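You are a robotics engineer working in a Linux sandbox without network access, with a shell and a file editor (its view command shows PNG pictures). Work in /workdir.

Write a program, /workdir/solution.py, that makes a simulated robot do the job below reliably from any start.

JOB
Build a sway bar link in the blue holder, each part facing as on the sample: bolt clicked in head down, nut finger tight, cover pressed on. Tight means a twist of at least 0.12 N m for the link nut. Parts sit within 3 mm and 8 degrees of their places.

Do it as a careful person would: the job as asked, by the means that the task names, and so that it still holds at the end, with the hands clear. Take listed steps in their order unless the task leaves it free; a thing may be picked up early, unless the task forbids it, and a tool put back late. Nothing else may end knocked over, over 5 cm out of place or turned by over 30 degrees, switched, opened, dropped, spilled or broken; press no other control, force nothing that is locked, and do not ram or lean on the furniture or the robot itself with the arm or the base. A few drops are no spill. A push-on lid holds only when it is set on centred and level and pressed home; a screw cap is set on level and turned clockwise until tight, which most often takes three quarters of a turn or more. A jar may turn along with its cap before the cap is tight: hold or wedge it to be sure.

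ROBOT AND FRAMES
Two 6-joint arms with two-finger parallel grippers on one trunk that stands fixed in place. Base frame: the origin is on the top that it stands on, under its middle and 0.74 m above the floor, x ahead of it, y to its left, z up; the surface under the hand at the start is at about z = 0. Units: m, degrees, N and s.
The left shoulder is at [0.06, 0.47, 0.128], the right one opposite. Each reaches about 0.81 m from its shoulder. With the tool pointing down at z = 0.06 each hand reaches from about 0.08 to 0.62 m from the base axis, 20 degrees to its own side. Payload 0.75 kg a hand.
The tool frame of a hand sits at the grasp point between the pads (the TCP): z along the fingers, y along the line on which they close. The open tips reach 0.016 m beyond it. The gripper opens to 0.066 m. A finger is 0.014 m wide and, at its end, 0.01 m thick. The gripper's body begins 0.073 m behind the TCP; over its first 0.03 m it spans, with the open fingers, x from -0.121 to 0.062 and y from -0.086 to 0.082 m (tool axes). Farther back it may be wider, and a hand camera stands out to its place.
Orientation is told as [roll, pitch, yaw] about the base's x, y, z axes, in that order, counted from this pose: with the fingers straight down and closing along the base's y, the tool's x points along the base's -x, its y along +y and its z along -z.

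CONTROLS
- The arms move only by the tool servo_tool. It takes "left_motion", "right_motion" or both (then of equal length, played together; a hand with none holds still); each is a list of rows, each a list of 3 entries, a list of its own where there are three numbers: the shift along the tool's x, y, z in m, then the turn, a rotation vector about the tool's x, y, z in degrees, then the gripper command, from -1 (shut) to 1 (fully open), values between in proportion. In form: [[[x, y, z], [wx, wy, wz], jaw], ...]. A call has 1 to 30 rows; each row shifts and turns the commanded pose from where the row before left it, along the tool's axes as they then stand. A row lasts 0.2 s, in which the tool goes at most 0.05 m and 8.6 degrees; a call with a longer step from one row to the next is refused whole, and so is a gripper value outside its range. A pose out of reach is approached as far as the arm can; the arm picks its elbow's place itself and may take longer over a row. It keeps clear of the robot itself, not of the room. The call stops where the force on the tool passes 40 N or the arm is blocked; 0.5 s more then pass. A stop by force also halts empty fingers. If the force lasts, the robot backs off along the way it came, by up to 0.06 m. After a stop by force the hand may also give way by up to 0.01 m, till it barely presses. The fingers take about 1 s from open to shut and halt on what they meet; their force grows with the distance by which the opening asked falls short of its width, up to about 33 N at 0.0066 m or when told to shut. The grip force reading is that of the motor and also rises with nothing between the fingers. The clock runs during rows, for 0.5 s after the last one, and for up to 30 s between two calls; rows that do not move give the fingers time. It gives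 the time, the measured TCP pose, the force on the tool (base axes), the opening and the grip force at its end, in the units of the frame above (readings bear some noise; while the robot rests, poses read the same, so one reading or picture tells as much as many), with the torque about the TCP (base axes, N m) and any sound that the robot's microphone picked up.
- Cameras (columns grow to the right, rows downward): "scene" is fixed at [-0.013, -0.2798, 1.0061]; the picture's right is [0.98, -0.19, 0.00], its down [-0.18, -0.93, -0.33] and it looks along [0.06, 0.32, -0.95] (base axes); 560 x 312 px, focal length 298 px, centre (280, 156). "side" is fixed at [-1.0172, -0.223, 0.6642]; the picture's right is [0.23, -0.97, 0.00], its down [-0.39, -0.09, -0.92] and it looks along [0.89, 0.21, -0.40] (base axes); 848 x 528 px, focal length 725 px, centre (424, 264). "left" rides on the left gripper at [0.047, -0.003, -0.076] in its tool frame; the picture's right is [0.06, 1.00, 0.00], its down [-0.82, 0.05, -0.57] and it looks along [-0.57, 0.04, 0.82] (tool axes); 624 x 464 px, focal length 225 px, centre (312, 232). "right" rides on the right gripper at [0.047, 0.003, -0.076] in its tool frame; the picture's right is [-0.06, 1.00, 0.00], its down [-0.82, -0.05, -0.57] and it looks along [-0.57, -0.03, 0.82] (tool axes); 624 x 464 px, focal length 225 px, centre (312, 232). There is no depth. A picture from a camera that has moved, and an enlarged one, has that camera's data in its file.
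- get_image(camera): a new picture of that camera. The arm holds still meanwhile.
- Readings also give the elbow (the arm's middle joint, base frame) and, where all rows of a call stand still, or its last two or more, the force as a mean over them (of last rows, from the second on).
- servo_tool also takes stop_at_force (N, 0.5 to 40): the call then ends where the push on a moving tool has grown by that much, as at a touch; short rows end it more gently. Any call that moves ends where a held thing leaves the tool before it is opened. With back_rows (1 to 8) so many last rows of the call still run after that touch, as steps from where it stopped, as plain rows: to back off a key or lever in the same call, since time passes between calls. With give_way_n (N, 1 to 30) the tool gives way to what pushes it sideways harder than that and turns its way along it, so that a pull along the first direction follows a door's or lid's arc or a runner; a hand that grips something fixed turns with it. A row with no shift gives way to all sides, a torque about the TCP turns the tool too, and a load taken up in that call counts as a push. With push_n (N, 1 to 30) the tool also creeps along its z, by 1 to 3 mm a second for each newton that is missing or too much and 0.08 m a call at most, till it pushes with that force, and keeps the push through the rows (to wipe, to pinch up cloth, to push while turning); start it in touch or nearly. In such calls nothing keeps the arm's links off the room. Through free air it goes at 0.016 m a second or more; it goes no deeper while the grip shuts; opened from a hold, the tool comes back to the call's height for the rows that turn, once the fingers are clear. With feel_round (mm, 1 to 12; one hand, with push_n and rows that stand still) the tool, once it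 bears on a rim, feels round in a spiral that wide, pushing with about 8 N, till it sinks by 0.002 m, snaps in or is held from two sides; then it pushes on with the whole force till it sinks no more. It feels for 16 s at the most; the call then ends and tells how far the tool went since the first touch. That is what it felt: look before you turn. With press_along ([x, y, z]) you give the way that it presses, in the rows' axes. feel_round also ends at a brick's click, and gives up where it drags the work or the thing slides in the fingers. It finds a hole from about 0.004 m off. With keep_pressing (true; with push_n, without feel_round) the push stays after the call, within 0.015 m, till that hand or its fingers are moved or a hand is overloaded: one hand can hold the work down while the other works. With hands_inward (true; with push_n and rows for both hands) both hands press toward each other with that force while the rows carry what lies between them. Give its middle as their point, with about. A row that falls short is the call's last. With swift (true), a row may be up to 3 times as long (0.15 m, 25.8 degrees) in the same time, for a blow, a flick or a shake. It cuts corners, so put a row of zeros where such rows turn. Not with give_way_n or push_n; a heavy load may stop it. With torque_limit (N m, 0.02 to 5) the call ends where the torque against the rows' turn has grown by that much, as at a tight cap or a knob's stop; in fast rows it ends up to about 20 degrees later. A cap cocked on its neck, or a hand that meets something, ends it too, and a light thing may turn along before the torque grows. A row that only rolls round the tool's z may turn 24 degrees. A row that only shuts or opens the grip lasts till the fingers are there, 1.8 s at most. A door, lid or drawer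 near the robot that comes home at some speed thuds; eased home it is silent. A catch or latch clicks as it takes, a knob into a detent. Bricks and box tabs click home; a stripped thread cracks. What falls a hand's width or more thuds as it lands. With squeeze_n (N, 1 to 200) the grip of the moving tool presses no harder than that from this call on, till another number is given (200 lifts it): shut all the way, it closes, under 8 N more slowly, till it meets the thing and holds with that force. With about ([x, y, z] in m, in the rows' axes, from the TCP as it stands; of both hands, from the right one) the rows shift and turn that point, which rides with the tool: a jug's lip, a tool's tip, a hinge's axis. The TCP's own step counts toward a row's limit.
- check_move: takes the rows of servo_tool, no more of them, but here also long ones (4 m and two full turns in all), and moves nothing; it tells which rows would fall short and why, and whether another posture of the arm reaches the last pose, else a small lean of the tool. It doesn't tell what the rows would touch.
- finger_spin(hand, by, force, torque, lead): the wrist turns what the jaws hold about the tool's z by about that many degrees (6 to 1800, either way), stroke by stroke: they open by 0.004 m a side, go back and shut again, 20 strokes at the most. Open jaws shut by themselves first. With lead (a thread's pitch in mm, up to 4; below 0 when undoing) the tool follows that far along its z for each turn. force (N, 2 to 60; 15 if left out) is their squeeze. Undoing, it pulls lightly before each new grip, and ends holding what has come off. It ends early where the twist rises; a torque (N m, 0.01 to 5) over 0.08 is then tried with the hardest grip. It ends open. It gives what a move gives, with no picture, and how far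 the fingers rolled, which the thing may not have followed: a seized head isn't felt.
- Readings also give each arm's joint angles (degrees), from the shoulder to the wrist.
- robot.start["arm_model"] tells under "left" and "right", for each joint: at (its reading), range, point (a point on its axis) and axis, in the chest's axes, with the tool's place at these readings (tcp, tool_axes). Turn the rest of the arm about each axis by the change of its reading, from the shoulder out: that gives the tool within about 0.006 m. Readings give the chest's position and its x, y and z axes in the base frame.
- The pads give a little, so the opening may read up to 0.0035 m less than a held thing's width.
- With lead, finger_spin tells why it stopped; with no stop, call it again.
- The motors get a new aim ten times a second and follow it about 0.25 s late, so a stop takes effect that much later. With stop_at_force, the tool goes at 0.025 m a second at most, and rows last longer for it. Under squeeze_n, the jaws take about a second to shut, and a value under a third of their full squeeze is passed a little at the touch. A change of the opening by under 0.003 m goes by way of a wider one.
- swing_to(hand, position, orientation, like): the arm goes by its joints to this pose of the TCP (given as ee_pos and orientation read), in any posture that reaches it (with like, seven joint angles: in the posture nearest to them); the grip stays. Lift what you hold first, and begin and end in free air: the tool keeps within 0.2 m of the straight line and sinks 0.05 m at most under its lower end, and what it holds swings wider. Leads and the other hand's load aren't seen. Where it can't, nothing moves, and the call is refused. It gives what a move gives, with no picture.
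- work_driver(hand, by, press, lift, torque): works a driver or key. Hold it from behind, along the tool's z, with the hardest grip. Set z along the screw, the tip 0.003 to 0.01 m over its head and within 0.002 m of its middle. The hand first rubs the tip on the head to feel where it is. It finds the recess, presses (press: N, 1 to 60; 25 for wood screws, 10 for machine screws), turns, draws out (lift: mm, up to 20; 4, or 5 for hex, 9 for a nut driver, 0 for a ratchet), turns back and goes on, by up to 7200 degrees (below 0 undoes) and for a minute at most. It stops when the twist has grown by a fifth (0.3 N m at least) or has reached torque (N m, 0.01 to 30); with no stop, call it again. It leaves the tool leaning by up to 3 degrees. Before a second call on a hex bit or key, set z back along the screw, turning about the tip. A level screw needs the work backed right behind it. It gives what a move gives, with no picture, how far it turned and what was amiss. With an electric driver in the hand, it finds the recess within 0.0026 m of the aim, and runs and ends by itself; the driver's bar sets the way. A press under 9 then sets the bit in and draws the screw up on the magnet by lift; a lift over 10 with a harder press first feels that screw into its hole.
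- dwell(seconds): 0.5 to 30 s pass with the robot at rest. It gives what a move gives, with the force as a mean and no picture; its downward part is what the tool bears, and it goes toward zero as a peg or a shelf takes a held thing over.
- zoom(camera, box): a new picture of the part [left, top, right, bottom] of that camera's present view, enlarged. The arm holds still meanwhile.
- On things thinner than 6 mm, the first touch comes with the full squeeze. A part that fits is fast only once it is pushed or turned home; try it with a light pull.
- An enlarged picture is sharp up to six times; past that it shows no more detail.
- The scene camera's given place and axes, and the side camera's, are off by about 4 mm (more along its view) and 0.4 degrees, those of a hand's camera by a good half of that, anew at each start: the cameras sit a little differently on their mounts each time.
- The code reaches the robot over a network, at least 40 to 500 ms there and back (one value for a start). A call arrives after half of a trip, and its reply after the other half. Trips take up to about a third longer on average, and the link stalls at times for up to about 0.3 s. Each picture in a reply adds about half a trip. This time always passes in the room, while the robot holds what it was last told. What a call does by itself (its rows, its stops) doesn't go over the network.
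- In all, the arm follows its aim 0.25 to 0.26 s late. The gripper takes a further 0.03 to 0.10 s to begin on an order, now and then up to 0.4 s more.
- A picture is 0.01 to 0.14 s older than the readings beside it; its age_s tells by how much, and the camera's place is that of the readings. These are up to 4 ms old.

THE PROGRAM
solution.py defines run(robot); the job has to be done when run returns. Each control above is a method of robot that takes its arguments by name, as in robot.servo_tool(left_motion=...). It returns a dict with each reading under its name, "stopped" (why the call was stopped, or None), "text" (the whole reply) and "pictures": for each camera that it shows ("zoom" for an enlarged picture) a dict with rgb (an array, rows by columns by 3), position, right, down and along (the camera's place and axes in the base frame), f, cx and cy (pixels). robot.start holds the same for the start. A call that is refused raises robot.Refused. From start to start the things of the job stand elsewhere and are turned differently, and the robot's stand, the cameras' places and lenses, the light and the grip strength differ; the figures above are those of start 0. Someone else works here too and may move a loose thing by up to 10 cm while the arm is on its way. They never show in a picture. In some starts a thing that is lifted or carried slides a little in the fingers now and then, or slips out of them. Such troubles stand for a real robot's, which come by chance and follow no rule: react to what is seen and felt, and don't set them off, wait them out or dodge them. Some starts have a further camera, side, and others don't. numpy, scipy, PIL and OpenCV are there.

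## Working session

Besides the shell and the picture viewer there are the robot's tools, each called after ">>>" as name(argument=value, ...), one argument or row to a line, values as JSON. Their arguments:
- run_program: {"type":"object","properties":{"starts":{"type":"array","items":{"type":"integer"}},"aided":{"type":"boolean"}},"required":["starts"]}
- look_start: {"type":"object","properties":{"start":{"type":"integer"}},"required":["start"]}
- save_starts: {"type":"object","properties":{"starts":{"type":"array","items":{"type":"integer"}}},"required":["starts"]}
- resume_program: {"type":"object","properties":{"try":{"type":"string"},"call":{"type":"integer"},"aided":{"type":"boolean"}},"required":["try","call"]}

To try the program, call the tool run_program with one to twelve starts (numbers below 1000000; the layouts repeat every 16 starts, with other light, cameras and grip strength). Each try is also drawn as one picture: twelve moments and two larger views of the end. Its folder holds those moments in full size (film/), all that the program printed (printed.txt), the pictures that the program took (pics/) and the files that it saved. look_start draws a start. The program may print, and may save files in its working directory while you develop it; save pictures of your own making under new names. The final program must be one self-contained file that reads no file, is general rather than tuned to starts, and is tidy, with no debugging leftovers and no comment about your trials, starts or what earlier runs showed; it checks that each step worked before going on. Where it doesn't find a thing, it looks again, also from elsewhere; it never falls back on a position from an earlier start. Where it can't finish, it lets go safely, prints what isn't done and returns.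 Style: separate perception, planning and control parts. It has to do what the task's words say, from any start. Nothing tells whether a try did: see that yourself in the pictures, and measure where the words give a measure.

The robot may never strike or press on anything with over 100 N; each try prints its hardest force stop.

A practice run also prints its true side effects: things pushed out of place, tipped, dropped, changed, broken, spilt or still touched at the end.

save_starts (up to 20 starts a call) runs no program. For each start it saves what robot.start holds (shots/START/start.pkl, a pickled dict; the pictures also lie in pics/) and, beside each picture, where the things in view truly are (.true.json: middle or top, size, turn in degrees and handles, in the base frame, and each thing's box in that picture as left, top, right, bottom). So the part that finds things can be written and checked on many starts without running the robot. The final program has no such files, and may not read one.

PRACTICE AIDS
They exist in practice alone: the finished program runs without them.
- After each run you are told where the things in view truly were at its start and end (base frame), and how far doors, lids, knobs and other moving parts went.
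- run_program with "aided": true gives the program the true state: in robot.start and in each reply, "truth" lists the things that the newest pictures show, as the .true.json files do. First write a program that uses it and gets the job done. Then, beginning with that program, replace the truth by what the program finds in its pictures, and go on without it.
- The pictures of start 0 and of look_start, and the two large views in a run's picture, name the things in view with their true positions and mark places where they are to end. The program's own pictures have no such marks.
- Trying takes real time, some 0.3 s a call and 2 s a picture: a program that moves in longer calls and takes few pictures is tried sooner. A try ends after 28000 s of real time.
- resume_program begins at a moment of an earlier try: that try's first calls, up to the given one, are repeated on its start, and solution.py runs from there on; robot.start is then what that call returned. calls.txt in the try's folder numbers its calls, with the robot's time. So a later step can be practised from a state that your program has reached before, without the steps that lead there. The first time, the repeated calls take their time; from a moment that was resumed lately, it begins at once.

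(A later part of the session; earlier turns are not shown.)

```bash
cd /workdir; cat src/l_rig.py src/m_skills.py
```

```text
# ======================================================================
# Control: moving about and looking
# ======================================================================

WORK_AREA = np.array([(x, y, z) for x in (-0.15, 0.40) for y in (-0.42, 0.42) for z in (0, 0.05)]
                     + [(x, y, 0.2) for x in (-0.12, 0.38) for y in (-0.2, 0.2)])
SEARCH_PLACES = [(-0.02, 0.17), (0.2, 0.3), (0.22, 0.08), (0.22, -0.1), (0.2, -0.3), (-0.02, -0.2)]
FAR_LOOKS = [(0, 0, 0.28), (80, 0, 0.23), (-80, 0, 0.23), (0, -20, 0.24), (0, 30, 0.22)]
NEAR_LOOKS = [(-50, 0, 0.2), (60, 0, 0.12)]


class Rig:
    """The robot with what it knows: it moves its hands clear of things, and looks."""

    def __init__(self, robot):
        self.link = Link(robot)
        self.calibration = Calibration(robot.start)
        self.hands = {side: Hand(self.link, side, self.calibration) for side in SIDES}
        self.eyes = Eyes(self.link, self.calibration, self.hands)
        self.scene = Scene(self.calibration)
        self.planner = Planner(self.scene, self.hands)

    def loaded_hand(self):
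        return next((hand for hand in self.hands.values() if hand.load), None)

    def travel(self, hand, goal, berth=20 * MM, but=()):
        self.park(self.hands[other_side(hand.side)])
        hand.follow(self.planner.route(hand, goal, berth, but))

    def park(self, hand):
        if not hand.parked:
            hand.follow(self.planner.route(hand, PARKED[hand.side]))
            hand.anchor()

    def draw_back(self):
        """Take both hands up and out of the scene camera's view, before anything is known of the table."""
        for side, hand in self.hands.items():
            tucked = joints_for(side, Pose(grip_axes(hand.q[0]), flat(SHOULDER[side]) + 0.33 * heading(hand.q[0]) + 0.3 * UP))
            hand.follow([hand.true_joints, tucked, joints_for(side, PARKED[side])])
            hand.anchor()

    def hiders(self, hand, point, but=()):
        """Tests for what the hand's load and the parts about a point hide."""
        load = [hidden_by(hand.load.kind.shape, hand.pose * hand.load.pose)] if hand.load else []
        return load + self.scene.hiders(point, but)

    def look_at(self, point, pitch, distance, turn=0.0, part=None):
        """Bring a hand's camera to see a point, and the part there, from close by; returns that hand."""
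        rated = []
        for side, hand in self.hands.items():
            effort = norm(flat(point - SHOULDER[side])) + 0.3 * self.planner.idle(side) + bool(hand.load)
            poses = self.planner.lookouts(side, point, turn, pitch, distance, 15 * MM)
            for rank, pose in enumerate(poses if part else islice(poses, 1)):
                blindness = self.planner.blindness(side, pose, part) if part else 0
                rated.append((effort + 0.02 * rank + blindness, hand, pose))
        if not rated:
            raise Stuck("neither hand's camera can be brought to the place")
        _, hand, pose = min(rated, key=lambda entry: entry[0])
        if not hand.load:
            hand.set_opening(FULL_WIDTH)
        self.travel(hand, pose, 15 * MM)
        return hand

    def sight_fingertips(self, hand):
        """Learn how the camera sits on the hand."""
        shape = fingertips(FULL_WIDTH)
        view = self.eyes.at(hand.side, corners(shape, hand.pose), 12 * MM)
        view.blind[:] = False
        tool = self.calibration.tool(hand.side, view.q)
        fit = locate(view, shape, tool, spread(8 * MM, 0.05 * DEG, 0.5 * DEG, view.pose.axis), 8 * MM,
                     shakes=depth_shakes(view, tool, 0.015))
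        note('tips', hand.side, round(fit.score, 2))
        return fit.score > 0.4 and self.calibration.learn(view, fit)

    def sight_fixture(self, hand, name):
        """Learn from a fixture where the hand truly is."""
        shape, pose = FIXTURES[name], self.scene.fixture(name)
        doubt = self.calibration.doubt(self.eyes.lens(hand.side), name)
        view = self.eyes.at(hand.side, corners(shape, pose), 2.5 * doubt + 4 * MM)
        view.blind |= silhouette(view, POLE, Pose())
        hiders = self.hiders(hand, pose.p, [part for part in self.scene.parts if part.peg]) if doubt < 3 * MM else ()
        fit = fit_fixture(view, shape, self.scene.stocked(name), pose, doubt, hiders)
        taken = fit.score > 0.35 and self.calibration.learn(view, fit, name)
        note('fixture', hand.side, name, 'doubt %.1f score %.2f' % (doubt / MM, fit.score), taken, self.calibration.last[0], self.calibration.last[1] * np.repeat([1000, 1 / DEG], 3))
        return taken

    def sight_from(self, hand, names, turn, pitch, distance):
        """Sight the nearest of some fixtures that the hand can get a look at in this way."""
        shoulder = SHOULDER[hand.side]
        for name in sorted(self.scene.fixtures & names, key=lambda name: norm(self.scene.fixture(name).p - shoulder)):
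            for pose in self.planner.lookouts(hand.side, self.scene.fixture(name).p, turn * DEG, pitch * DEG, distance, 20 * MM):
                self.travel(hand, pose)
                return self.sight_fixture(hand, name)
        return False

    def calibrate(self, hand):
        for looks in (FAR_LOOKS, FAR_LOOKS[:1] + FAR_LOOKS[:0:-1]):
            self.sight_fingertips(hand)
            boards = self.scene.fixtures - {"holder"} or {"holder"}
            taken = sum(self.sight_from(hand, boards, *look) for look in looks)
            self.sight_fingertips(hand)
            if taken >= 3:
                for look in NEAR_LOOKS:
                    self.sight_from(hand, {"holder"}, *look)
                return
            self.calibration.unlearn([s for s in self.calibration.sightings if s.source == hand.side])
        raise Stuck(f"the {hand.side} hand cannot tell where it is")

    def overview(self):
        for hand in self.hands.values():
            self.park(hand)
        return self.eyes.mosaic("scene", WORK_AREA, 0.75 * MM)

    def get_bearings(self):
        """Find the fixtures, learn from them where the hands truly are, and find the parts."""
        view = self.overview()
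        self.scene.note_layout(view)
        if not self.scene.fixtures:
            raise Stuck("neither the holder nor a parts board is seen")
        for hand in self.hands.values():
            self.calibrate(hand)
        self.scene.note_layout(self.calibration.adopt(view))
        self.scene.note_parts(view)
        self.search(layout=True)
        if "holder" not in self.scene.fixtures:
            raise Stuck("the holder is not found")

    def search(self, layout=False):
        """Look with the hands' cameras for the parts that are still missing, or for the rest of the layout too."""
        for x, y in SEARCH_PLACES:
            kinds = [kind for kind in KINDS if self.scene.lacks(kind)]
            if kinds or layout and self.scene.unknown():
                note('search', self.scene.unknown(), x, y)
                hand = self.look_at(np.array([x, y, 0]), -10 * DEG, 0.25 if layout else 0.2)
                around = [(x + dx, y + dy, 0) for dx in (-0.17, 0.17) for dy in (-0.17, 0.17)]
                view = self.eyes.mosaic(hand.side, np.array(around), 0.7 * MM)
                if layout:
                    self.scene.note_layout(view)
                self.scene.note_parts(view, kinds)

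    def survey(self):
        """Bring what is known of the table up to date."""
        view = self.overview()
        self.scene.follow_boards(view)
        self.scene.note_layout(view)
        self.scene.note_parts(view)
        self.search()


# ======================================================================
# Control: taking parts and setting them down
# ======================================================================

FOUND, SURE = 0.3, 0.45


class Handling:
    """Picks parts up, keeps track of them in the hand, and sets them down."""

    def __init__(self, rig):
        self.rig, self.scene, self.eyes, self.planner = rig, rig.scene, rig.eyes, rig.planner

    def missed(self, hand, part):
        """Note that a part is not there for a hand; one on a peg is given up only after some more looks."""
        self.scene.mirages.append((part.kind, part.pose.p, hand.pose(HAND_CAMERA[hand.side])))
        if part.peg is None or len(self.scene.failed_looks(part)) > 1:
            self.scene.forget(part)
        return Stuck(f"a {part.kind.name} is not where it was seen")

    def examine(self, part):
        """Tell from close by how a loose part lies."""
        hand = self.rig.look_at(part.pose.p, 10 * DEG, 0.04 + part.kind.half, part=part)
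        view = self.eyes.at(hand.side, corners(part.kind.shape, part.pose), 15 * MM)
        fit = self.scene.study(view, part)
        note('examined', part.kind.name, part.pose.p * 1000, part.pose.axis, '->', fit.pose.p * 1000, fit.pose.axis, [(round(f.score, 2), round(angle_between(f.pose.axis, UP) / DEG)) for f in best_fit.all])
        if fit.score < FOUND:
            raise self.missed(hand, part)
        part.pose, part.doubt, part.examined = fit.pose, 1.5 * MM, True

    def refit(self, hand, grasp, reach):
        """Fit the part of a grasp in an enlarged picture, near where it is believed to be."""
        part = grasp.part
        kind = part.kind
        shape, target = (BOLT_END, part.pose * BOLT_TIP) if kind is BOLT else (kind.shape, part.pose)
        view = self.eyes.at(hand.side, corners(shape, target), reach + 3 * MM)
        prior = spread((5 * MM, 5 * MM, 1.5 * MM), (1 if kind is BOLT else 4) * DEG, 20 * DEG, target.axis)
        hiders = self.scene.hiders(target.p, [part])
        fit = best_of(locate(view, shape, start, prior, reach, hiders, keep=2) for start in spins(shape, target))
        pose = fit.pose * target.inv * part.pose
        note('refit', kind.name, round(fit.score, 2), pose.minus(part.pose) * np.repeat([1000, 1 / DEG], 3), pose.p * 1000)
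        if fit.score < FOUND:
            raise self.missed(hand, part)
        if kind is NUT:
            grasp.R = rot_z(wrap(pose.minus(part.pose)[5], 60 * DEG)) @ grasp.R
        part.pose = pose

    def take(self, grasp):
        hand, part = self.rig.hands[grasp.side], grasp.part
        note('TAKE', part.kind.name, part.peg, grasp.side, 'cost %.1f clearance %.0f bite %.1f' % (grasp.cost, grasp.clearance / MM, grasp.bite / MM), 'axis', grasp.R[:, 2])
        hand.set_opening(grasp.opening)
        self.rig.travel(hand, grasp.backed(HOVER))
        self.refit(hand, grasp, 8 * MM)
        above = grasp.bite + 4 * MM + min(part.kind.half - grasp.along, 12 * MM)
        hand.slide(grasp.backed(above))
        self.refit(hand, grasp, 3 * MM)
        hand.settle(grasp.backed(above), grasp.pinch, 1.2 * MM)
        hand.slide(grasp.tool)
        hand.settle(grasp.tool, grasp.pinch, 0.8 * MM, 0.8 * MM)
        hand.open(0, rest=4)
        note('gripped', round(hand.width * 1000, 1), hand.pose.inv(grasp.tool.p) * 1000)
        if not -4 * MM < hand.width - part.kind.width < 3.5 * MM:
            hand.open(grasp.opening)
            raise self.missed(hand, part)
        hand.load = Part(part.kind, hand.pose.inv * part.pose, 0.0)
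        hand.load.pose.p[1] = 0
        self.scene.forget(part)
        hand.slide(hand.pose.moved(35 * MM * UP))
        self.check_load(hand)

    def check_load(self, hand):
        """Find how the load lies in the fingers; returns by what angle it has turned there."""
        load, kind = hand.load, hand.load.kind
        if hand.width < kind.width - 5 * MM:
            hand.load = None
            raise Stuck(f"the {kind.name} has slipped out of the fingers")
        before = load.pose
        fit, tool = self.sight_bolt(hand) if kind is BOLT else self.sight_load(hand)
        new = tool.inv * fit.pose
        note('load', round(fit.score, 2), new.minus(before) * np.repeat([1000, 1 / DEG], 3), new.p * 1000, new.axis / DEG)
        if fit.score < FOUND:
            raise Stuck(f"the {kind.name} is not seen in the fingers")
        load.pose = new
        return min(angle_between(new.axis, axis) for axis in (before.axis, -before.axis)[:1 + kind.two_ended])

    def sight_load(self, hand):
        load, kind = hand.load, hand.load.kind
        hiders = [hidden_by(BOLT.shape, part.pose) for part in self.scene.stack[:1]]
        view = self.eyes.at(hand.side, corners(kind.shape, hand.pose * load.pose), 6 * MM)
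        fit = fit_held(view, kind.shape, hand.pose * load.pose, hiders)
        if fit.score < SURE:
            note('   unsure', round(fit.score, 2))
            pivot = hand.pose * Pose(None, (PAD_X, 0, min(load.pose.p[2], TIP_Z - 4 * MM)))
            swivelled = fit_swivelled(view, kind, hand.pose * load.pose, pivot, hiders)
            fit = swivelled if swivelled.score > fit.score + 0.05 else fit
        return fit, hand.pose

    def sight_bolt(self, hand):
        load = hand.load
        view = self.eyes.at(hand.side, corners(BOLT_END, hand.pose * load.pose * BOLT_TIP), 6 * MM)
        fit = fit_held(view, BOLT_END, hand.pose * load.pose * BOLT_TIP)
        if fit.score > FOUND:
            note('   end', round(fit.score, 2), hand.pose.inv(fit.pose.p) * 1000)
            held = Pose(load.pose.R, hand.pose.inv(fit.pose.p)) * BOLT_TIP.inv
            for reach in (8 * MM, 30 * MM):
                view = self.eyes.at(hand.side, (hand.pose * held)([(0, 0, -0.079)]), 12 * MM + reach)
                fit = fit_head(view, hand.pose * held, reach)
                if fit.score > FOUND:
                    break
        return fit, hand.pose

    def let_go(self, hand):
        hand.open(hand.width + 12 * MM)
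        hand.load = None

    def set_down(self, hand, step):
        tool, load = self.planner.setting(hand, step), hand.load
        note('SET DOWN', tool.p * 1000, 'axis', tool.axis, 'tilt', step.tilt(tool * load.pose) / DEG)
        self.rig.travel(hand, tool.moved(0.035 * UP), 12 * MM)
        hand.slide(tool.moved(3 * MM * UP))
        hand.settle(tool, load.pose.p, 3 * MM, 1 * MM)
        pose = hand.pose * load.pose
        self.let_go(hand)
        self.scene.parts.append(Part(load.kind, pose, 5 * MM))
        hand.slide(hand.pose.moved(0.04 * UP))

    def fetch(self, step):
        """Take a part for a step, turning it over first if need be; returns the hand's offer of it."""
        for _ in range(12):
            hand = self.rig.loaded_hand()
            part = self.planner.choose(step)
            if hand:
                offer = self.planner.offer(hand.side, hand.load, step)
                if offer:
                    return hand, offer
                self.set_down(hand, step)
            elif part is None:
                raise Stuck(f"no {step.kind.name} is found")
            elif not part.examined:
                self.examine(part)
            else:
                grasp = self.planner.direct_grasp(part, step) or self.planner.turning_grasp(part, step)
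                if grasp is None:
                    part.examined = False
                    raise Stuck(f"neither hand can get at a {part.kind.name}")
                self.take(grasp)
        raise Stuck(f"the {step.kind.name} could not be turned the right way up")
```

```bash
cd /workdir; cat src/i_scene.py src/d_models.py
```

```text
# ======================================================================
# Perception: what is known of the things on the table
# ======================================================================

FLOORS = {"table", *FIXTURES}


class Part:
    def __init__(self, kind, pose, doubt, peg=None):
        self.kind, self.pose, self.doubt, self.peg = kind, pose, doubt, peg
        self.examined, self.unseen = peg is not None, False

    @property
    def balls(self):
        return part_balls(self.kind, self.pose)

    def blocks(self):
        if self.kind is BOLT:
            return [Block(self.pose, (5 * MM, BOLT.half), self.doubt, "bolt"),
                    Block(self.pose * Pose(None, (0, 0, 3.2 * MM - BOLT.half)), (9.3 * MM, 3.2 * MM), self.doubt, "head")]
        return [Block(self.pose, (self.kind.radius, self.kind.half), self.doubt, self.kind.name)]


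class Scene:
    """The fixtures, the parts that wait, the parts that are mounted, and whatever else is in the way."""

    def __init__(self, calibration):
        self.calibration = calibration
        self.fixtures, self.emptied = set(), set()
        self.sample, self.clutter = None, []
        self.table = np.zeros(PLAN.shape[:2], bool)
        self.parts, self.stack, self.mirages = [], [], []

    def fixture(self, name):
        return self.calibration.landmark(name)

    def stocked(self, name):
        """The shape of a fixture with the rings that are still on its pegs."""
        rings = [Placed(kind.shape, place) for k, (kind, place) in enumerate(PEGGED[name])
                 if kind is not BOLT and (name, k) not in self.emptied]
        return Shape(FIXTURES[name].solids + rings, FIXTURES[name].pockets)

    def waiting(self, kind):
        return [part for part in self.parts if part.kind is kind]

    def lacks(self, kind):
        return len(self.waiting(kind)) + sum(part.kind is kind and not part.unseen for part in self.stack) < kind.count

    def floor(self, point):
        """The height of the table or plate under a point."""
        for name in self.fixtures:
            if (np.abs(self.fixture(name).inv(point)[:2]) < FIXTURES[name].high[:2]).all():
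                return 8 * MM if name == "holder" else 9 * MM
        return 0.0

    def on_table(self, point, margin=0.0):
        cell = np.round((point[:2] - PLAN[0, 0]) / CELL).astype(int)
        low, high = cell - int(margin / CELL), cell + int(margin / CELL) + 1
        return (low >= 0).all() and (high <= self.table.shape).all() and self.table[low[0]:high[0], low[1]:high[1]].all()

    def fixed_blocks(self):
        blocks = ROBOT_BLOCKS + OUTSKIRTS + [Block(pose, half, 2 * MM, "clutter") for pose, half in self.clutter]
        if self.sample is not None:
            blocks += [column(self.sample, 0.058, 0, 0.022, 0, "sample"), column(self.sample, 0.018, 0, 0.19, 6 * MM, "sample")]
        for name in self.fixtures:
            pose, half = self.fixture(name), FIXTURES[name].high[:2]
            blocks.append(Block(pose, np.r_[half, self.floor(pose.p)], 0, name))
            blocks += [column(pose(np.array([x, y, 0]) * MM), r * MM, 0, top * MM, 0, "peg") for x, y, r, top in STUDS[name]]
        return blocks

    def blocks(self, but=()):
        return [TABLE] + self.fixed_blocks() + [b for part in self.parts + self.stack if part not in but for b in part.blocks()]

    def screens(self, part):
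        """The tall blocks near a part that may hide it."""
        return [block for block in self.blocks([part]) if block.name not in (*FLOORS, "peg")
                and norm(flat(block.pose.p - part.pose.p)) < 0.15]

    def hiders(self, point, but=()):
        return [hidden_by(part.kind.shape, part.pose) for part in self.stack + self.parts
                if part not in but and norm(flat(part.pose.p - point)) < 0.12]

    def failed_looks(self, part):
        """The ways from which such a part was not found at this place."""
        return [eye - place for kind, place, eye in self.mirages if kind is part.kind and norm(place - part.pose.p) < 0.015]

    def masks(self, view):
        """The view's colours, with the robot's own fixed parts blanked out."""
        view.blind |= silhouette(view, POLE, Pose())
        for shoulder in SHOULDER.values():
            view.blind |= silhouette(view, ARM_FOOT, Pose(None, flat(shoulder)))
        return colour_masks(view)

    def note_fixtures(self, view):
        masks = self.masks(view)
        fits = find_boards(view, masks) if not self.fixtures >= {"bolt board", "nut board"} else {}
        if "holder" not in self.fixtures:
            fits["holder"] = find_holder(view, masks)
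        for name, fit in fits.items():
            if fit and fit.score > 0.33 and name not in self.fixtures:
                self.calibration.place_landmark(name, fit.pose)
                if self.calibration.learn(view, fit, name):
                    self.fixtures.add(name)

    def follow_boards(self, view):
        """Find the boards again if they have been moved."""
        masks = self.masks(view)
        for name in self.fixtures - {"holder"}:
            shape, pose = self.stocked(name), self.fixture(name)
            score = fit_edges(view, shape, pose, spread(1.5 * MM, 0.3 * DEG), (2.5, 1.5, 1.2)).score
            if score < 0.4:
                slabs = [slab * Pose(rot_z(turn)) for slab in find_slabs(view, masks) for turn in (0, np.pi)]
                fits = [fit_flat(view, shape, slab) for slab in slabs if norm(slab.p - pose.p) < 0.13]
                fit = best_of(fits) if fits else Fit(view, pose)
                note('board', name, score, fit.score, fit.pose.p - pose.p)
                if fit.score > max(0.45, score + 0.15):
                    self.calibration.place_landmark(name, fit.pose)
                    self.calibration.learn(view, fit, name)

    def note_surroundings(self, view):
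        masks = self.masks(view)
        seen = cv2.findNonZero((self.table | find_table(view, masks)).astype(np.uint8))
        if seen is not None:
            self.table = cv2.fillConvexPoly(np.zeros(self.table.shape, np.uint8), cv2.convexHull(seen), 1) > 0
        sample = find_sample(view, masks, [self.fixture(name) for name in self.fixtures - {"holder"}])
        if sample is not None and (self.sample is None or view.source == "scene"):
            self.sample = sample
        for pose, half in find_clutter(view, masks, self.table):
            known = [box for box in self.clutter if norm(box[0].p - pose.p) < 0.03]
            if self.floor(pose.p) == 0 and all(norm(half) > 0.9 * norm(box[1]) for box in known):
                self.clutter = [box for box in self.clutter if not any(box is k for k in known)] + [(pose, half)]

    def expect_pegged_parts(self):
        """Put the parts that are still on their pegs where their boards are now believed to be."""
        self.parts = [part for part in self.parts if part.peg is None]
        for name in self.fixtures:
            for k, (kind, place) in enumerate(PEGGED[name]):
                if (name, k) not in self.emptied:
                    self.parts.append(Part(kind, self.fixture(name) * place, 1.5 * MM, (name, k)))

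    def note_layout(self, view):
        self.note_fixtures(view)
        self.note_surroundings(view)
        self.expect_pegged_parts()

    def unknown(self):
        """The names of the things that have not been found."""
        return ([name for name in FIXTURES if name not in self.fixtures] + ["sample"] * (self.sample is None)
                + [kind.name for kind in KINDS if self.lacks(kind)])

    def forget(self, part):
        self.parts.remove(part)
        self.emptied.add(part.peg)

    def note_parts(self, view, kinds=KINDS):
        """Bring the list of waiting parts up to date with a view."""
        masks = self.masks(view)
        background = masks["table"] | masks["wood"] | masks["blue"]
        taken = np.zeros_like(view.blind) if self.sample is None else silhouette(view, SAMPLE_BULK, Pose(None, self.sample))
        for part in self.stack:
            taken |= silhouette(view, part.kind.shape, part.pose)
        taken = cv2.dilate(taken.astype(np.uint8), disc(3)) > 0
        for kind in kinds:
            plain = kind in (BUSHING, COVER, SPACER)
            for part in self.waiting(kind) if plain else []:
                outline = silhouette(view, kind.shape, part.pose)
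                if outline.any() and view.shows(part.pose.p, 8) and background[outline].mean() > 0.8:
                    self.forget(part)
            if plain or self.lacks(kind):
                self.note_kind(view, masks[kind.colour] & ~taken, kind)

    def likely_poses(self, view, kind, pixel, way):
        pegs = [self.fixture(name) * place for name in self.fixtures for own, place in PEGGED[name] if own is kind]
        pegs = [pose for pose in pegs if norm(view.at_height(pixel, pose.p[2]) - pose.p) < 5 * MM]
        return pegs + resting_poses(view, kind, pixel, self.floor, way)

    def study(self, view, part):
        """Fit a part in a close view, whichever way it lies."""
        kind, expected = part.kind, view.pixels(part.pose.p)
        hiders = self.hiders(part.pose.p, [part])
        found = blobs(view, colour_masks(view)[kind.colour], kind)
        pixel, way = min(found, key=lambda blob: norm(blob[0] - expected), default=(expected, None))
        poses = self.likely_poses(view, kind, pixel, way) + slide_to_edges(view, kind.shape, part.pose, 8 * MM, hiders)
        return best_fit(view, kind, poses, hiders, height=6 * MM)

    def guesses(self, view, mask, kind):
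        """Rough poses for each spot of a view that may be a part, with a test of how well a fitted pose matches it."""
        def match(pose):
            return colour_match(view, mask, kind.shape, pose)
        for pixel, way in blobs(view, mask, kind):
            poses = self.likely_poses(view, kind, pixel, way)
            if max(map(match, poses[:2])) > 0.25:
                yield poses, match
        for pixel, contrast in dark_bores(view) if kind is SPACER else []:
            top = view.at_height(pixel, 2 * kind.half + self.floor(view.at_height(pixel, 2 * kind.half + 4 * MM)))
            yield [Pose(None, top - kind.half * UP)], lambda pose, contrast=contrast: 0.4 + contrast

    def explains(self, view, kind, point):
        """Whether a known part lies on the line of sight to a point."""
        return any(norm(np.cross(part.pose.p - point, unit(point - view.pose.p))) < (5 if part.kind is kind else 10) * MM
                   for part in self.parts)

    def note_kind(self, view, mask, kind):
        solid, found = [block for block in self.fixed_blocks() if block.name not in FIXTURES], []
        for poses, match in self.guesses(view, mask, kind):
            if self.on_table(poses[0].p) and not self.explains(view, kind, poses[0].p):
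                fit = best_fit(view, kind, poses, height=2 * MM)
                note('   seen', kind.name, fit.pose.p * 1000, fit.pose.axis, round(fit.score, 2), round(match(fit.pose), 2))
                free = min(block.distance(fit.pose.p) for block in solid) > 0
                if free and fit.score > 0.25 and match(fit.pose) > 0.4 and fit.score + match(fit.pose) > 0.85:
                    doubted = 0.4 * len(self.failed_looks(Part(kind, fit.pose, 0.0)))
                    found.append((fit.score + match(fit.pose) - doubted, fit.pose))
        for _, pose in sorted(found, key=lambda x: -x[0])[:kind.count]:
            twin = [part for part in self.waiting(kind) if norm(part.pose.p - pose.p) < 0.8 * kind.width]
            if not any(norm(part.pose.p - pose.p) < 4 * MM for part in twin):
                for part in twin:
                    self.forget(part)
                if kind is not SPACER or self.lacks(kind):
                    self.parts.append(Part(kind, pose, 3 * MM))


# ======================================================================
# Perception: the things of the job (sizes in mm, z along each part's axis)
# ======================================================================

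def bore(radius, low, high):
    pocket = post(radius, low, high)
    pocket.solid = cv2.dilate(pocket.solid.astype(np.uint8), np.ones((5, 5))).astype(bool)
    return pocket


def peg(at, top):
    return Lathe([(0, 9), (7.5, 9), (7.5, 19), (4, 19), (4, top), (0, top)], at)


WASHER_SHAPE = Shape([Lathe([(5.46, -3.56), (12.6, -3.56), (16.62, 0.53), (16.62, 3.52), (15.34, 3.52), (12.29, -1.55),
                             (5.46, -1.55)])])
BUSHING_SHAPE = Shape([Lathe([(6.61, -10.34), (10.58, -10.34), (13.12, -6.19), (14.05, -2.64), (14.05, 4.81), (13.27, 5.75),
                              (9.01, 5.75), (9.01, 9.8), (8.56, 10.3), (6.34, 10.3), (5.27, 8.31), (5.27, -8.31)],
                             crease=48 * DEG)])
SPACER_SHAPE = Shape([Lathe([(5.39, -27.5), (7.56, -27.5), (8.02, -26.9), (8.02, 26.9), (7.56, 27.5), (5.39, 27.5)])])
COVER_SHAPE = Shape([Lathe([(10.8, -8.6), (13.23, -8.6), (13.23, 7.12), (11.7, 8.6), (0, 8.6), (0, 6), (10.8, 6)])])
NUT_SHAPE = Shape([Prism(hexagon(17.08), -4, 4)], [bore(5.37, -4, 4)])
BOLT_SHAPE = Shape([Prism(hexagon(16.2), -82, -76.5), Prism(hexagon(16.2), -76.5, -75.6, hexagon(13.8)),
                    Lathe([(0, -75.6), (4.75, -75.6), (4.75, 53.4), (4.9, 53.5), (4.9, 80.73), (3.92, 82), (0, 82)])])
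BOLT_END = Shape([Lathe([(0, -16.6), (4.9, -16.6), (4.9, 10.73), (3.92, 12), (0, 12)])])
BOLT_HEAD = Shape(BOLT_SHAPE.solids[:2] + [post(4.75, -75.6, -45)])
BOLT_TIP = Pose(None, (0, 0, 0.07))
HOLDER = Shape([Prism(rectangle(69.4, 109.4), 0, 7.7), post(12, 8, 29)]
               + [post(7, 8, 9.3, (0, y)) for y in (-42, 42)]
               + [Prism(hexagon(10, (0, y), 0), 9.3, 14) for y in (-42, 42)],
               [Prism(hexagon(17.1, turn=0), 23, 29, skin=-0.05 * MM)])
BOARD = Shape([Prism(rectangle(140, 210), 0, 9)])
BOLT_CUP = Shape([Lathe([(10, 9), (14, 9), (14, 34), (10, 34)], (-30, 65))])
BOLT_BOARD = Shape(BOARD.solids + BOLT_CUP.solids + [peg((-30, 0), 33), peg((35, -65), 25)])
NUT_BOARD = Shape(BOARD.solids + [peg((-30, 0), 25), post(8, 9, 11.5, (35, -65))])


class Kind:
    """A kind of part: its shape and colour, and the (tilt in degrees, height in mm) at which it can lie."""

    def __init__(self, name, shape, colour, count, width, rests, two_ended=False):
        self.name, self.shape, self.colour, self.count = name, shape, colour, count
        self.width, self.rests, self.two_ended = width * MM, rests, two_ended
        self.radius, self.half = max(shape.high[:2]), shape.high[2]


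WASHER = Kind("washer", WASHER_SHAPE, "gold", 4, 32, [(0, 3.5), (180, 3.3)])
BUSHING = Kind("bushing", BUSHING_SHAPE, "red", 4, 27, [(0, 10), (180, 10), (90, 13.5), (65, 13), (30, 14), (125, 14)])
SPACER = Kind("spacer", SPACER_SHAPE, "black", 1, 15, [(0, 27.5), (90, 7.5)], two_ended=True)
COVER = Kind("cover", COVER_SHAPE, "yellow", 1, 25, [(0, 8.5), (180, 8.3), (90, 12.5)])
NUT = Kind("nut", NUT_SHAPE, "steel", 1, 17, [(0, 4), (90, 8.5)], two_ended=True)
BOLT = Kind("bolt", BOLT_SHAPE, "steel", 1, 10, [(91, 6.5)])
KINDS = (BUSHING, COVER, SPACER, WASHER, NUT, BOLT)
FLIPPED = rot_y(np.pi)
FIXTURES = {"holder": HOLDER, "bolt board": BOLT_BOARD, "nut board": NUT_BOARD}
SHARED_PEGS = [(BUSHING, Pose(FLIPPED, (0.035, 0.065, 0.0293))), (WASHER, Pose(None, (0.035, 0, 0.0225))),
               (WASHER, Pose(FLIPPED, (-0.03, -0.065, 0.0176)))]
PEGGED = {"bolt board": SHARED_PEGS + [(BOLT, Pose(None, (-0.03, 0.065, 0.091)))],
          "nut board": SHARED_PEGS + [(NUT, Pose(None, (-0.03, 0.065, 0.023)))], "holder": []}
STUDS = {"holder": [(0, 0, 12, 29), (0, 42, 7, 14), (0, -42, 7, 14)],
         "bolt board": [(-30, 65, 14, 34), (35, 65, 6, 33), (35, 0, 6, 26), (-30, -65, 6, 26), (-30, 0, 7, 33), (35, -65, 7, 25)],
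         "nut board": [(-30, 65, 6, 26), (35, 65, 6, 33), (35, 0, 6, 26), (-30, -65, 6, 26), (-30, 0, 7, 25), (35, -65, 8, 12)]}
SAMPLE = Shape([Prism(rectangle(78, 78), 0, 20), Placed(COVER_SHAPE, Pose(None, (0, 0, 0.1795)))])
SAMPLE_BULK = Shape([post(58, 0, 22), post(20, 22, 192)])
POLE = Shape([Prism(hexagon(38), 95, 600, hexagon(38, (-184, 0))), post(52, 0, 50), post(42, 50, 85), post(30, 85, 112)])
ARM_FOOT = Shape([post(112, 0, 20), post(66, 20, 200), Prism(np.array(rectangle(140, 104)) - (135, 0), 0, 72)])
TIP_X, TIP_Z = 2.4 * MM, 16.7 * MM


def fingertips(width):
    """The outline that the hand's camera shows of its two fingertips, in the tool's frame."""
    outline = np.array([(12.9, 8.9, -5.3), (7.6, 1.85, 16.7), (7.6, 0, 16.7), (-2.8, 0, 16.7), (-8.1, 1.55, -5.3)])
    return Shape([Wire((outline + [0, width / MM / 2, 0]) * [1, sign, 1]) for sign in (-1, 1)])


def fingers(width):
    """A shape that holds both fingers, in the tool's frame."""
    def section(sign, x_low, x_high, y_low, y_high):
        corners = [(x_high, y_low), (x_high, y_high), (x_low, y_high), (x_low, y_low)]
        return [(x, sign * (y + width / MM / 2)) for x, y in corners][::sign]
    return Shape([Prism(section(sign, -25.5, 30.5, 5.8, 34), -73, 17.2, section(sign, -3.2, 8.0, -0.4, 2.4))
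                  for sign in (-1, 1)])
```

```bash
cd /workdir; cat src/j_plan.py
```

```text
# ======================================================================
# Planning: the steps of the job
# ======================================================================

BOLT_TOP, NUT_HEIGHT, THREAD_PITCH = 0.186, 0.1773, 1.5 * MM


def bolt_end(point):
    return Pose(None, flat(point) + (BOLT_TOP - BOLT_END.high[2]) * UP)


class Step:
    """A part's place on the link: the way that its axis faces and the height (mm) of its middle. Its mouth, so far
    up from its middle, meets what it goes into or onto at the height of the entry."""

    def __init__(self, kind, facing, height, entry=BOLT_TOP / MM, mouth=None):
        self.kind, self.facing, self.height, self.entry = kind, facing, height * MM, entry * MM
        self.mouth = -kind.half if mouth is None else mouth * MM

    def target(self, point):
        """The shape at the top of the link that the part is aimed at, and its pose over a point."""
        return (NUT.shape, Pose(None, flat(point) + NUT_HEIGHT * UP)) if self.kind is COVER else (BOLT_END, bolt_end(point))

    def ups(self, pose):
        """The ends of a part at a pose that may point up on the link."""
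        return [pose.axis, -pose.axis] if self.kind.two_ended else [self.facing * pose.axis]

    def up_in_hand(self, pose):
        return min(self.ups(pose), key=lambda up: up[2])

    def tilt(self, pose):
        return min(angle_between(up, UP) for up in self.ups(pose))

    def seat(self, holder):
        return Pose(holder.R @ (FLIPPED if self.facing < 0 else rot_z(30 * DEG)), holder.p + self.height * UP)


STEPS = [Step(BOLT, 1, 104, entry=29),
         Step(WASHER, 1, 32.6), Step(BUSHING, 1, 41.2), Step(BUSHING, -1, 61.4), Step(WASHER, -1, 70, mouth=1.5),
         Step(SPACER, 1, 101),
         Step(WASHER, 1, 132), Step(BUSHING, 1, 140.7), Step(BUSHING, -1, 161), Step(WASHER, -1, 169.7, mouth=1.5),
         Step(NUT, 1, NUT_HEIGHT / MM), Step(COVER, 1, 181.7, entry=181.3)]


# ======================================================================
# Planning: where the hands go
# ======================================================================

PARKED = {side: Pose(grip_axes(0), (0.27, SHOULDER[side][1], 0.28)) for side in SIDES}
YAWS = np.arange(-180, 180, 10) * DEG
HOVER = 45 * MM
PAD_X = 2 * MM
HOLDS = {WASHER: (0, 6), BUSHING: (0, 7), SPACER: (-8, 8), BOLT: (70, 8), NUT: (0, 2.5), COVER: (0, 4)}
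LEANS = [np.array(group) * DEG for group in ((10,), (0, 20, -15, 30, -30), (40, -40, 50, -50, 60, -60))]
TABLE_PITCHES = np.array([-35, 55]) * DEG


class Stuck(Exception):
    """A step of the job cannot be done as things stand."""


class Halted(Stuck):
    """A move was cut short."""


def other_side(side):
    return SIDES[side == "left"]


def waist_toward(side, point):
    way = point - SHOULDER[side]
    return float(np.arctan2(way[1], way[0]))


def strain(q):
    """How awkward a posture is: with the wrist wound up or straight, or the arm stretched."""
    return (q[5] / 2.2) ** 2 + q[3] ** 2 + 0.3 / q[4] + 0.15 / (q[2] - 18 * DEG)


def nut_grasp(nut, yaw):
    """The pose, turned by about yaw, that has the fingers on two flats of the nut on the bolt."""
    return Pose(grip_axes(yaw + wrap(nut.yaw + 30 * DEG - yaw, 60 * DEG)), nut.p + (TIP_Z - 2 * MM) * UP)


def lowest(balls):
    return float((balls[:, 2] - balls[:, 3]).min())


class Grasp:
    """How a hand takes a part: the fingertips reach by bite past a point that lies so far up the part's axis."""

    def __init__(self, side, part, up, R, clearance):
        self.side, self.part, self.up, self.R, self.clearance = side, part, up, R, clearance
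        self.along, self.bite = (x * MM for x in HOLDS[part.kind])
        self.cost = np.inf

    @property
    def pinch(self):
        return np.array([0 if self.part.kind is NUT else PAD_X, 0, TIP_Z - self.bite])

    @property
    def tool(self):
        return Pose(self.R, self.part.pose.p + self.along * self.up - self.R @ self.pinch)

    @property
    def load(self):
        return Part(self.part.kind, self.tool.inv * self.part.pose, 0.0)

    @property
    def opening(self):
        return self.part.kind.width + 2 * self.clearance

    def backed(self, distance):
        return self.tool.moved(-distance * self.R[:, 2])

    def clear_floor(self, floor):
        tips = self.tool([(x, y * self.opening / 2, TIP_Z) for x in (-3.5 * MM, 8 * MM) for y in (-1, 1)])
        self.bite -= max(0.0, floor + 1.8 * MM - tips[:, 2].min()) / max(-self.R[2, 2], 0.3)

    def rate(self, space):
        """Whether the way in is free; if so, set a cost that grows as room gets scarce and the posture awkward."""
        if self.bite > 1.4 * MM and space.gap([self.backed(d) for d in (0, 8 * MM, 20 * MM, HOVER)]) > 0:
            tall = Space(space.side, [b for b in space.blocks if b.name not in FLOORS], space.balls)
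            room = min(tall.gap([self.backed(d) for d in (0, 12 * MM)]), 14 * MM) + 0.8 * self.clearance
            self.cost = (20 * MM - room) / (5 * MM) + strain(space.reach(self.tool)) + 6 * abs(self.R[2, 1])
        return self.cost < np.inf


class Offer:
    """How a hand presents its load for a step: upright, with the tool turned by about yaw and the mouth at a place."""

    def __init__(self, load, step, holder, yaw):
        self.load, self.step, self.seat, self.yaw = load, step, step.seat(holder), yaw
        self.place, self.cost = holder.p + step.entry * UP, np.inf

    @property
    def mouth(self):
        return self.load.pose.p + self.step.mouth * self.step.up_in_hand(self.load.pose)

    def tool(self, height=0.0):
        R = grip_axes(self.yaw)
        R = turn_onto(R @ self.step.up_in_hand(self.load.pose), UP) @ R
        if self.step.kind is BOLT:
            R = rot_z(wrap(self.seat.yaw - Pose(R @ self.load.pose.R).yaw, 60 * DEG)) @ R
        return Pose(R, self.place + height * UP - R @ self.mouth)


class Planner:
    def __init__(self, scene, hands):
        self.scene, self.hands = scene, hands

    def balls(self, width, load=None):
        return np.vstack([gripper_balls(width)] + ([load.balls] if load else []))

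    def space(self, side, width=None, load=None, but=(), alone=True):
        """The room of an arm whose fingers are so far apart and hold the load; alone, as if the other were parked."""
        far = self.hands[other_side(side)]
        q = joints_for(far.side, PARKED[far.side]) if alone else far.true_joints
        tool = tool_at(far.side, q)
        arm = [Cloud(placed(self.balls(far.width, far.load), tool), 5 * MM, "other hand"),
               Cloud(arm_balls(far.side, q, tool.p - HAND_LENGTH * tool.axis), 10 * MM, "other arm")]
        width = self.hands[side].width if width is None else width
        return Space(side, self.scene.blocks(but) + arm + GUARDS, self.balls(width, load))

    def route(self, hand, goal, berth=20 * MM, but=()):
        space = self.space(hand.side, max(hand.width, hand.opening), hand.load, but, alone=False)
        target = space.reach(goal)
        path = None if target is None else space.route(hand.true_joints, target, berth)
        if path is None:
            raise Stuck(f"the {hand.side} arm finds no free way")
        return path

    def blindness(self, side, tool, part):
        """How poorly a hand's camera would see a part: the share that is hidden, and more where looks have failed."""
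        eye, points = tool(HAND_CAMERA[side]), part.balls[:, :3]
        rays = points[:, None] + np.linspace(0, 1, 40)[:, None] * (eye - points)[:, None]
        hidden = np.zeros(len(points), bool)
        for block in self.scene.screens(part):
            hidden |= (block.distance(rays) < -block.berth).any(1)
        failed = sum(angle_between(flat(way), flat(eye - part.pose.p)) < 35 * DEG for way in self.scene.failed_looks(part))
        return hidden.mean() + 0.5 * failed

    def lookouts(self, side, point, turn, pitch, distance, berth):
        """Poses from which the hand's camera looks at a point, turned about so far from the arm's own way."""
        space = self.space(side, FULL_WIDTH)
        for change in np.array([0, 15, -15, 30, -30, 50, -50, 70, -70, 100, -100]) * DEG:
            R = grip_axes(waist_toward(side, point) + turn + change, pitch)
            poses = (Pose(R, point - back * unit(flat(point - SHOULDER[side])) - R[:, 2] * (distance + more)) for back, more
                     in ((0.03, 0), (0.0, 0), (0.06, 0), (0.03, 0.04), (0.03, -0.03), (0.1, 0), (0.0, 0.08)))
            yield from islice((pose for pose in poses if space.gap([pose]) > berth), 1)

    def choose(self, step):
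        """The waiting part that is best turned for a step."""
        def cost(part):
            tilt = step.tilt(part.pose)
            return tilt + 0.4 * len(self.scene.failed_looks(part)) + (0.3 * np.sign(tilt - 1) if part.peg else 0)
        return min(self.scene.waiting(step.kind), key=cost, default=None)

    def grasps(self, side, part, up, leans):
        """The free ways to grasp a part; up is the end of its axis that the tool comes from, but for the lean."""
        kind, found = part.kind, []
        level, turns = rot_z(np.arctan2(up[1], up[0])) @ rot_y(angle_between(up, UP)), YAWS
        if kind is NUT:
            level, turns = turn_onto(part.pose.axis, up) @ part.pose.R, np.arange(-150, 180, 60) * DEG
        floor = self.scene.floor(part.pose.p)
        floor += np.clip(lowest(part.balls) - floor, 0, 2 * MM)
        for clearance in (7 * MM, 4 * MM):
            space = self.space(side, kind.width + 2 * clearance, but=[part])
            space.blocks = [b for b in space.blocks if norm(b.pose.p - part.pose.p) < b.reach + 0.5]
            for R in (level @ grip_axes(turn, lean) for lean in leans for turn in turns):
                if R[2, 2] < -0.45 and abs(R[2, 1]) < 0.45:
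                    grasp = Grasp(side, part, up, R, clearance)
                    grasp.clear_floor(floor)
                    if grasp.rate(space):
                        grasp.cost += 3 * self.blindness(side, grasp.backed(HOVER), part)
                        found.append(grasp)
        return sorted(found, key=lambda grasp: grasp.cost)

    def offer(self, side, load, step):
        """The easiest way for an arm to present a load, if there is one."""
        space = self.space(side, load.kind.width + 10 * MM)
        offers = [Offer(load, step, self.scene.fixture("holder"), yaw) for yaw in YAWS]
        for offer in offers:
            gap = space.gap([offer.tool(height) for height in (-8 * MM, 0, 10 * MM)])
            if gap > 0:
                offer.cost = strain(space.reach(offer.tool(5 * MM))) + max(0.0, 1 - gap / 0.02)
        best = min(offers, key=lambda offer: offer.cost)
        return best if best.cost < np.inf else None

    def direct_grasp(self, part, step):
        """The best grasp with which a part can be mounted without being set down again."""
        rated = []
        for leans in [(0,)] if part.kind is NUT else LEANS:
            for side, up, lean in product(SIDES, step.ups(part.pose), leans):
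                for grasp in self.grasps(side, part, up, [lean])[:1]:
                    offer = self.offer(side, grasp.load, step)
                    if offer:
                        rated.append((grasp.cost + offer.cost + abs(lean - 10 * DEG) + self.idle(side), grasp))
            if rated and min(cost for cost, _ in rated) < 4:
                break
        return min(rated, key=lambda pair: pair[0])[1] if rated else None

    def idle(self, side):
        return 0.3 * self.hands[side].parked

    def turning_grasp(self, part, step):
        """The best grasp for setting a part down again, turned as far as can be toward the step's facing."""
        def cost(grasp):
            up = step.up_in_hand(grasp.load.pose)
            left = min(angle_between(grip_axes(0, pitch) @ up, UP) for pitch in np.linspace(*TABLE_PITCHES, 19))
            return grasp.cost + left / (4 * DEG)
        leans = np.array([0, 15, -15, 25, -25, 35, -35, 45, -45, 55, -55, 75, -75, 90, -90]) * DEG
        return min((grasp for side in SIDES for up in (part.pose.axis, -part.pose.axis) if up[2] > -0.5
                    for grasp in self.grasps(side, part, up, leans)), key=cost, default=None)

    def free_spots(self):
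        """Places on the table with much room around them, the roomiest first."""
        spots = np.array([(x, y, 0.02) for x in np.arange(-0.04, 0.33, 0.02) for y in np.arange(-0.34, 0.35, 0.02)])
        room = np.min([block.distance(spots) for block in self.scene.blocks()[1:]], axis=0)
        chosen = []
        for k in np.argsort(-np.minimum(room, 0.09) + 0.03 * np.linalg.norm(spots - (0.18, 0, 0), axis=1)):
            if room[k] > 0.035 and self.scene.on_table(spots[k], 0.06) and all(norm(spots[k] - s) > 0.05 for s in chosen):
                chosen.append(spots[k])
        return [flat(spot) for spot in chosen]

    def settings(self, hand, step):
        """Tool poses that set the load down on a free spot, those that leave it best turned for the step first."""
        load, space = hand.load, self.space(hand.side, hand.width + 12 * MM)
        up, spots = step.up_in_hand(load.pose), self.free_spots()
        for pitch in sorted(np.arange(-50, 81, 5) * DEG, key=lambda a: angle_between(grip_axes(0, a) @ up, UP)):
            tilted = Pose(grip_axes(0, pitch))
            rest = 1 * MM - lowest(placed(load.balls, tilted))
            height = max(rest, 3 * MM - lowest(placed(space.balls, tilted)))
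            for spot in spots if height - rest < (30 if load.kind is WASHER else 4) * MM else []:
                tools = [Pose(R, spot + height * UP - flat(R @ load.pose.p)) for R in (grip_axes(a, pitch) for a in YAWS[::2])]
                tools = [tool for tool in tools if space.gap([tool, tool.moved(0.04 * UP)]) > 2 * MM]
                yield from sorted(tools, key=lambda tool: strain(space.reach(tool)))[:6:2]

    def setting(self, hand, step):
        """A pose for setting the load down, if possible one from which it can be mounted with the next grasp."""
        tools = list(islice(self.settings(hand, step), 8))
        for tool in tools:
            if self.direct_grasp(Part(hand.load.kind, tool * hand.load.pose, 0.0), step):
                return tool
        if not tools:
            raise Stuck(f"there is no room to set the {hand.load.kind.name} down")
        return tools[0]

    def tip_lookout(self, hand, offer, lens):
        """A pose close to an offer's from which the camera sees the bolt's tip past the load."""
        space, wrist = self.space(hand.side, load=hand.load), Pose(None, (0, 0, -HAND_LENGTH))
        shape, end = offer.step.target(offer.place)
        hiders, rated = [hidden_by(hand.load.kind.shape, hand.pose * hand.load.pose)], []
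        clear = BOLT_TOP - offer.step.entry + offer.step.mouth + offer.step.kind.half
        for height, swing in product(np.array([7, 14, 24, 36]) * MM, np.array([0, 3, 5, 7, 9, 12, -5]) * DEG):
            tool = offer.tool(clear + height) * wrist * Pose(rot_y(-swing)) * wrist.inv
            if space.gap([tool.toward(offer.tool(clear + 7 * MM), share) for share in (0, 0.3, 0.6)]) > 4 * MM:
                pose = hand.pose * tool.inv * end
                seen = len(visible_edges(lens, shape, pose, hiders)[0])
                whole = len(shape.edges(pose.inv(lens.pose.p), shape.size / 25)[0])
                rated.append((min(seen / whole, 0.95) - norm(tool.p - offer.tool().p) / 0.1, tool))
        if not rated:
            raise Stuck("the hand's camera cannot be brought to see the bolt's tip")
        return max(rated, key=lambda pair: pair[0])[1]

    def over_link(self, height):
        """The nearer arm, and its pose with the wrist not rolled and the fingertips on the link's axis at a height."""
        point = self.scene.fixture("holder").p + (height + TIP_Z) * UP
        side = min(SIDES, key=lambda side: norm(point - SHOULDER[side]))
        return side, Pose(grip_axes(waist_toward(side, point)), point)

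    def way_out(self, hand):
        """How far a hand has to go straight up to be clear of everything."""
        space, heights = self.space(hand.side, load=hand.load), np.arange(0, 0.14, 0.005)
        gaps = [min(space.gap([hand.pose.moved(height * UP)]), 12 * MM) for height in heights]
        return heights[np.argmax(gaps)]

    def deepest(self, hand, offer):
        """How far below the entry the hand can follow its load down the bolt."""
        space = self.space(hand.side, hand.width)
        wide = self.space(hand.side, hand.width + 12 * MM)
        full = offer.step.entry - offer.step.height - offer.step.mouth - 5 * MM
        depth = min(8 * MM, full)
        while depth < full and min(s.gap([offer.tool(-depth - 7 * MM)]) for s in (space, wide)) > 1 * MM:
            depth += 3 * MM
        return depth
```

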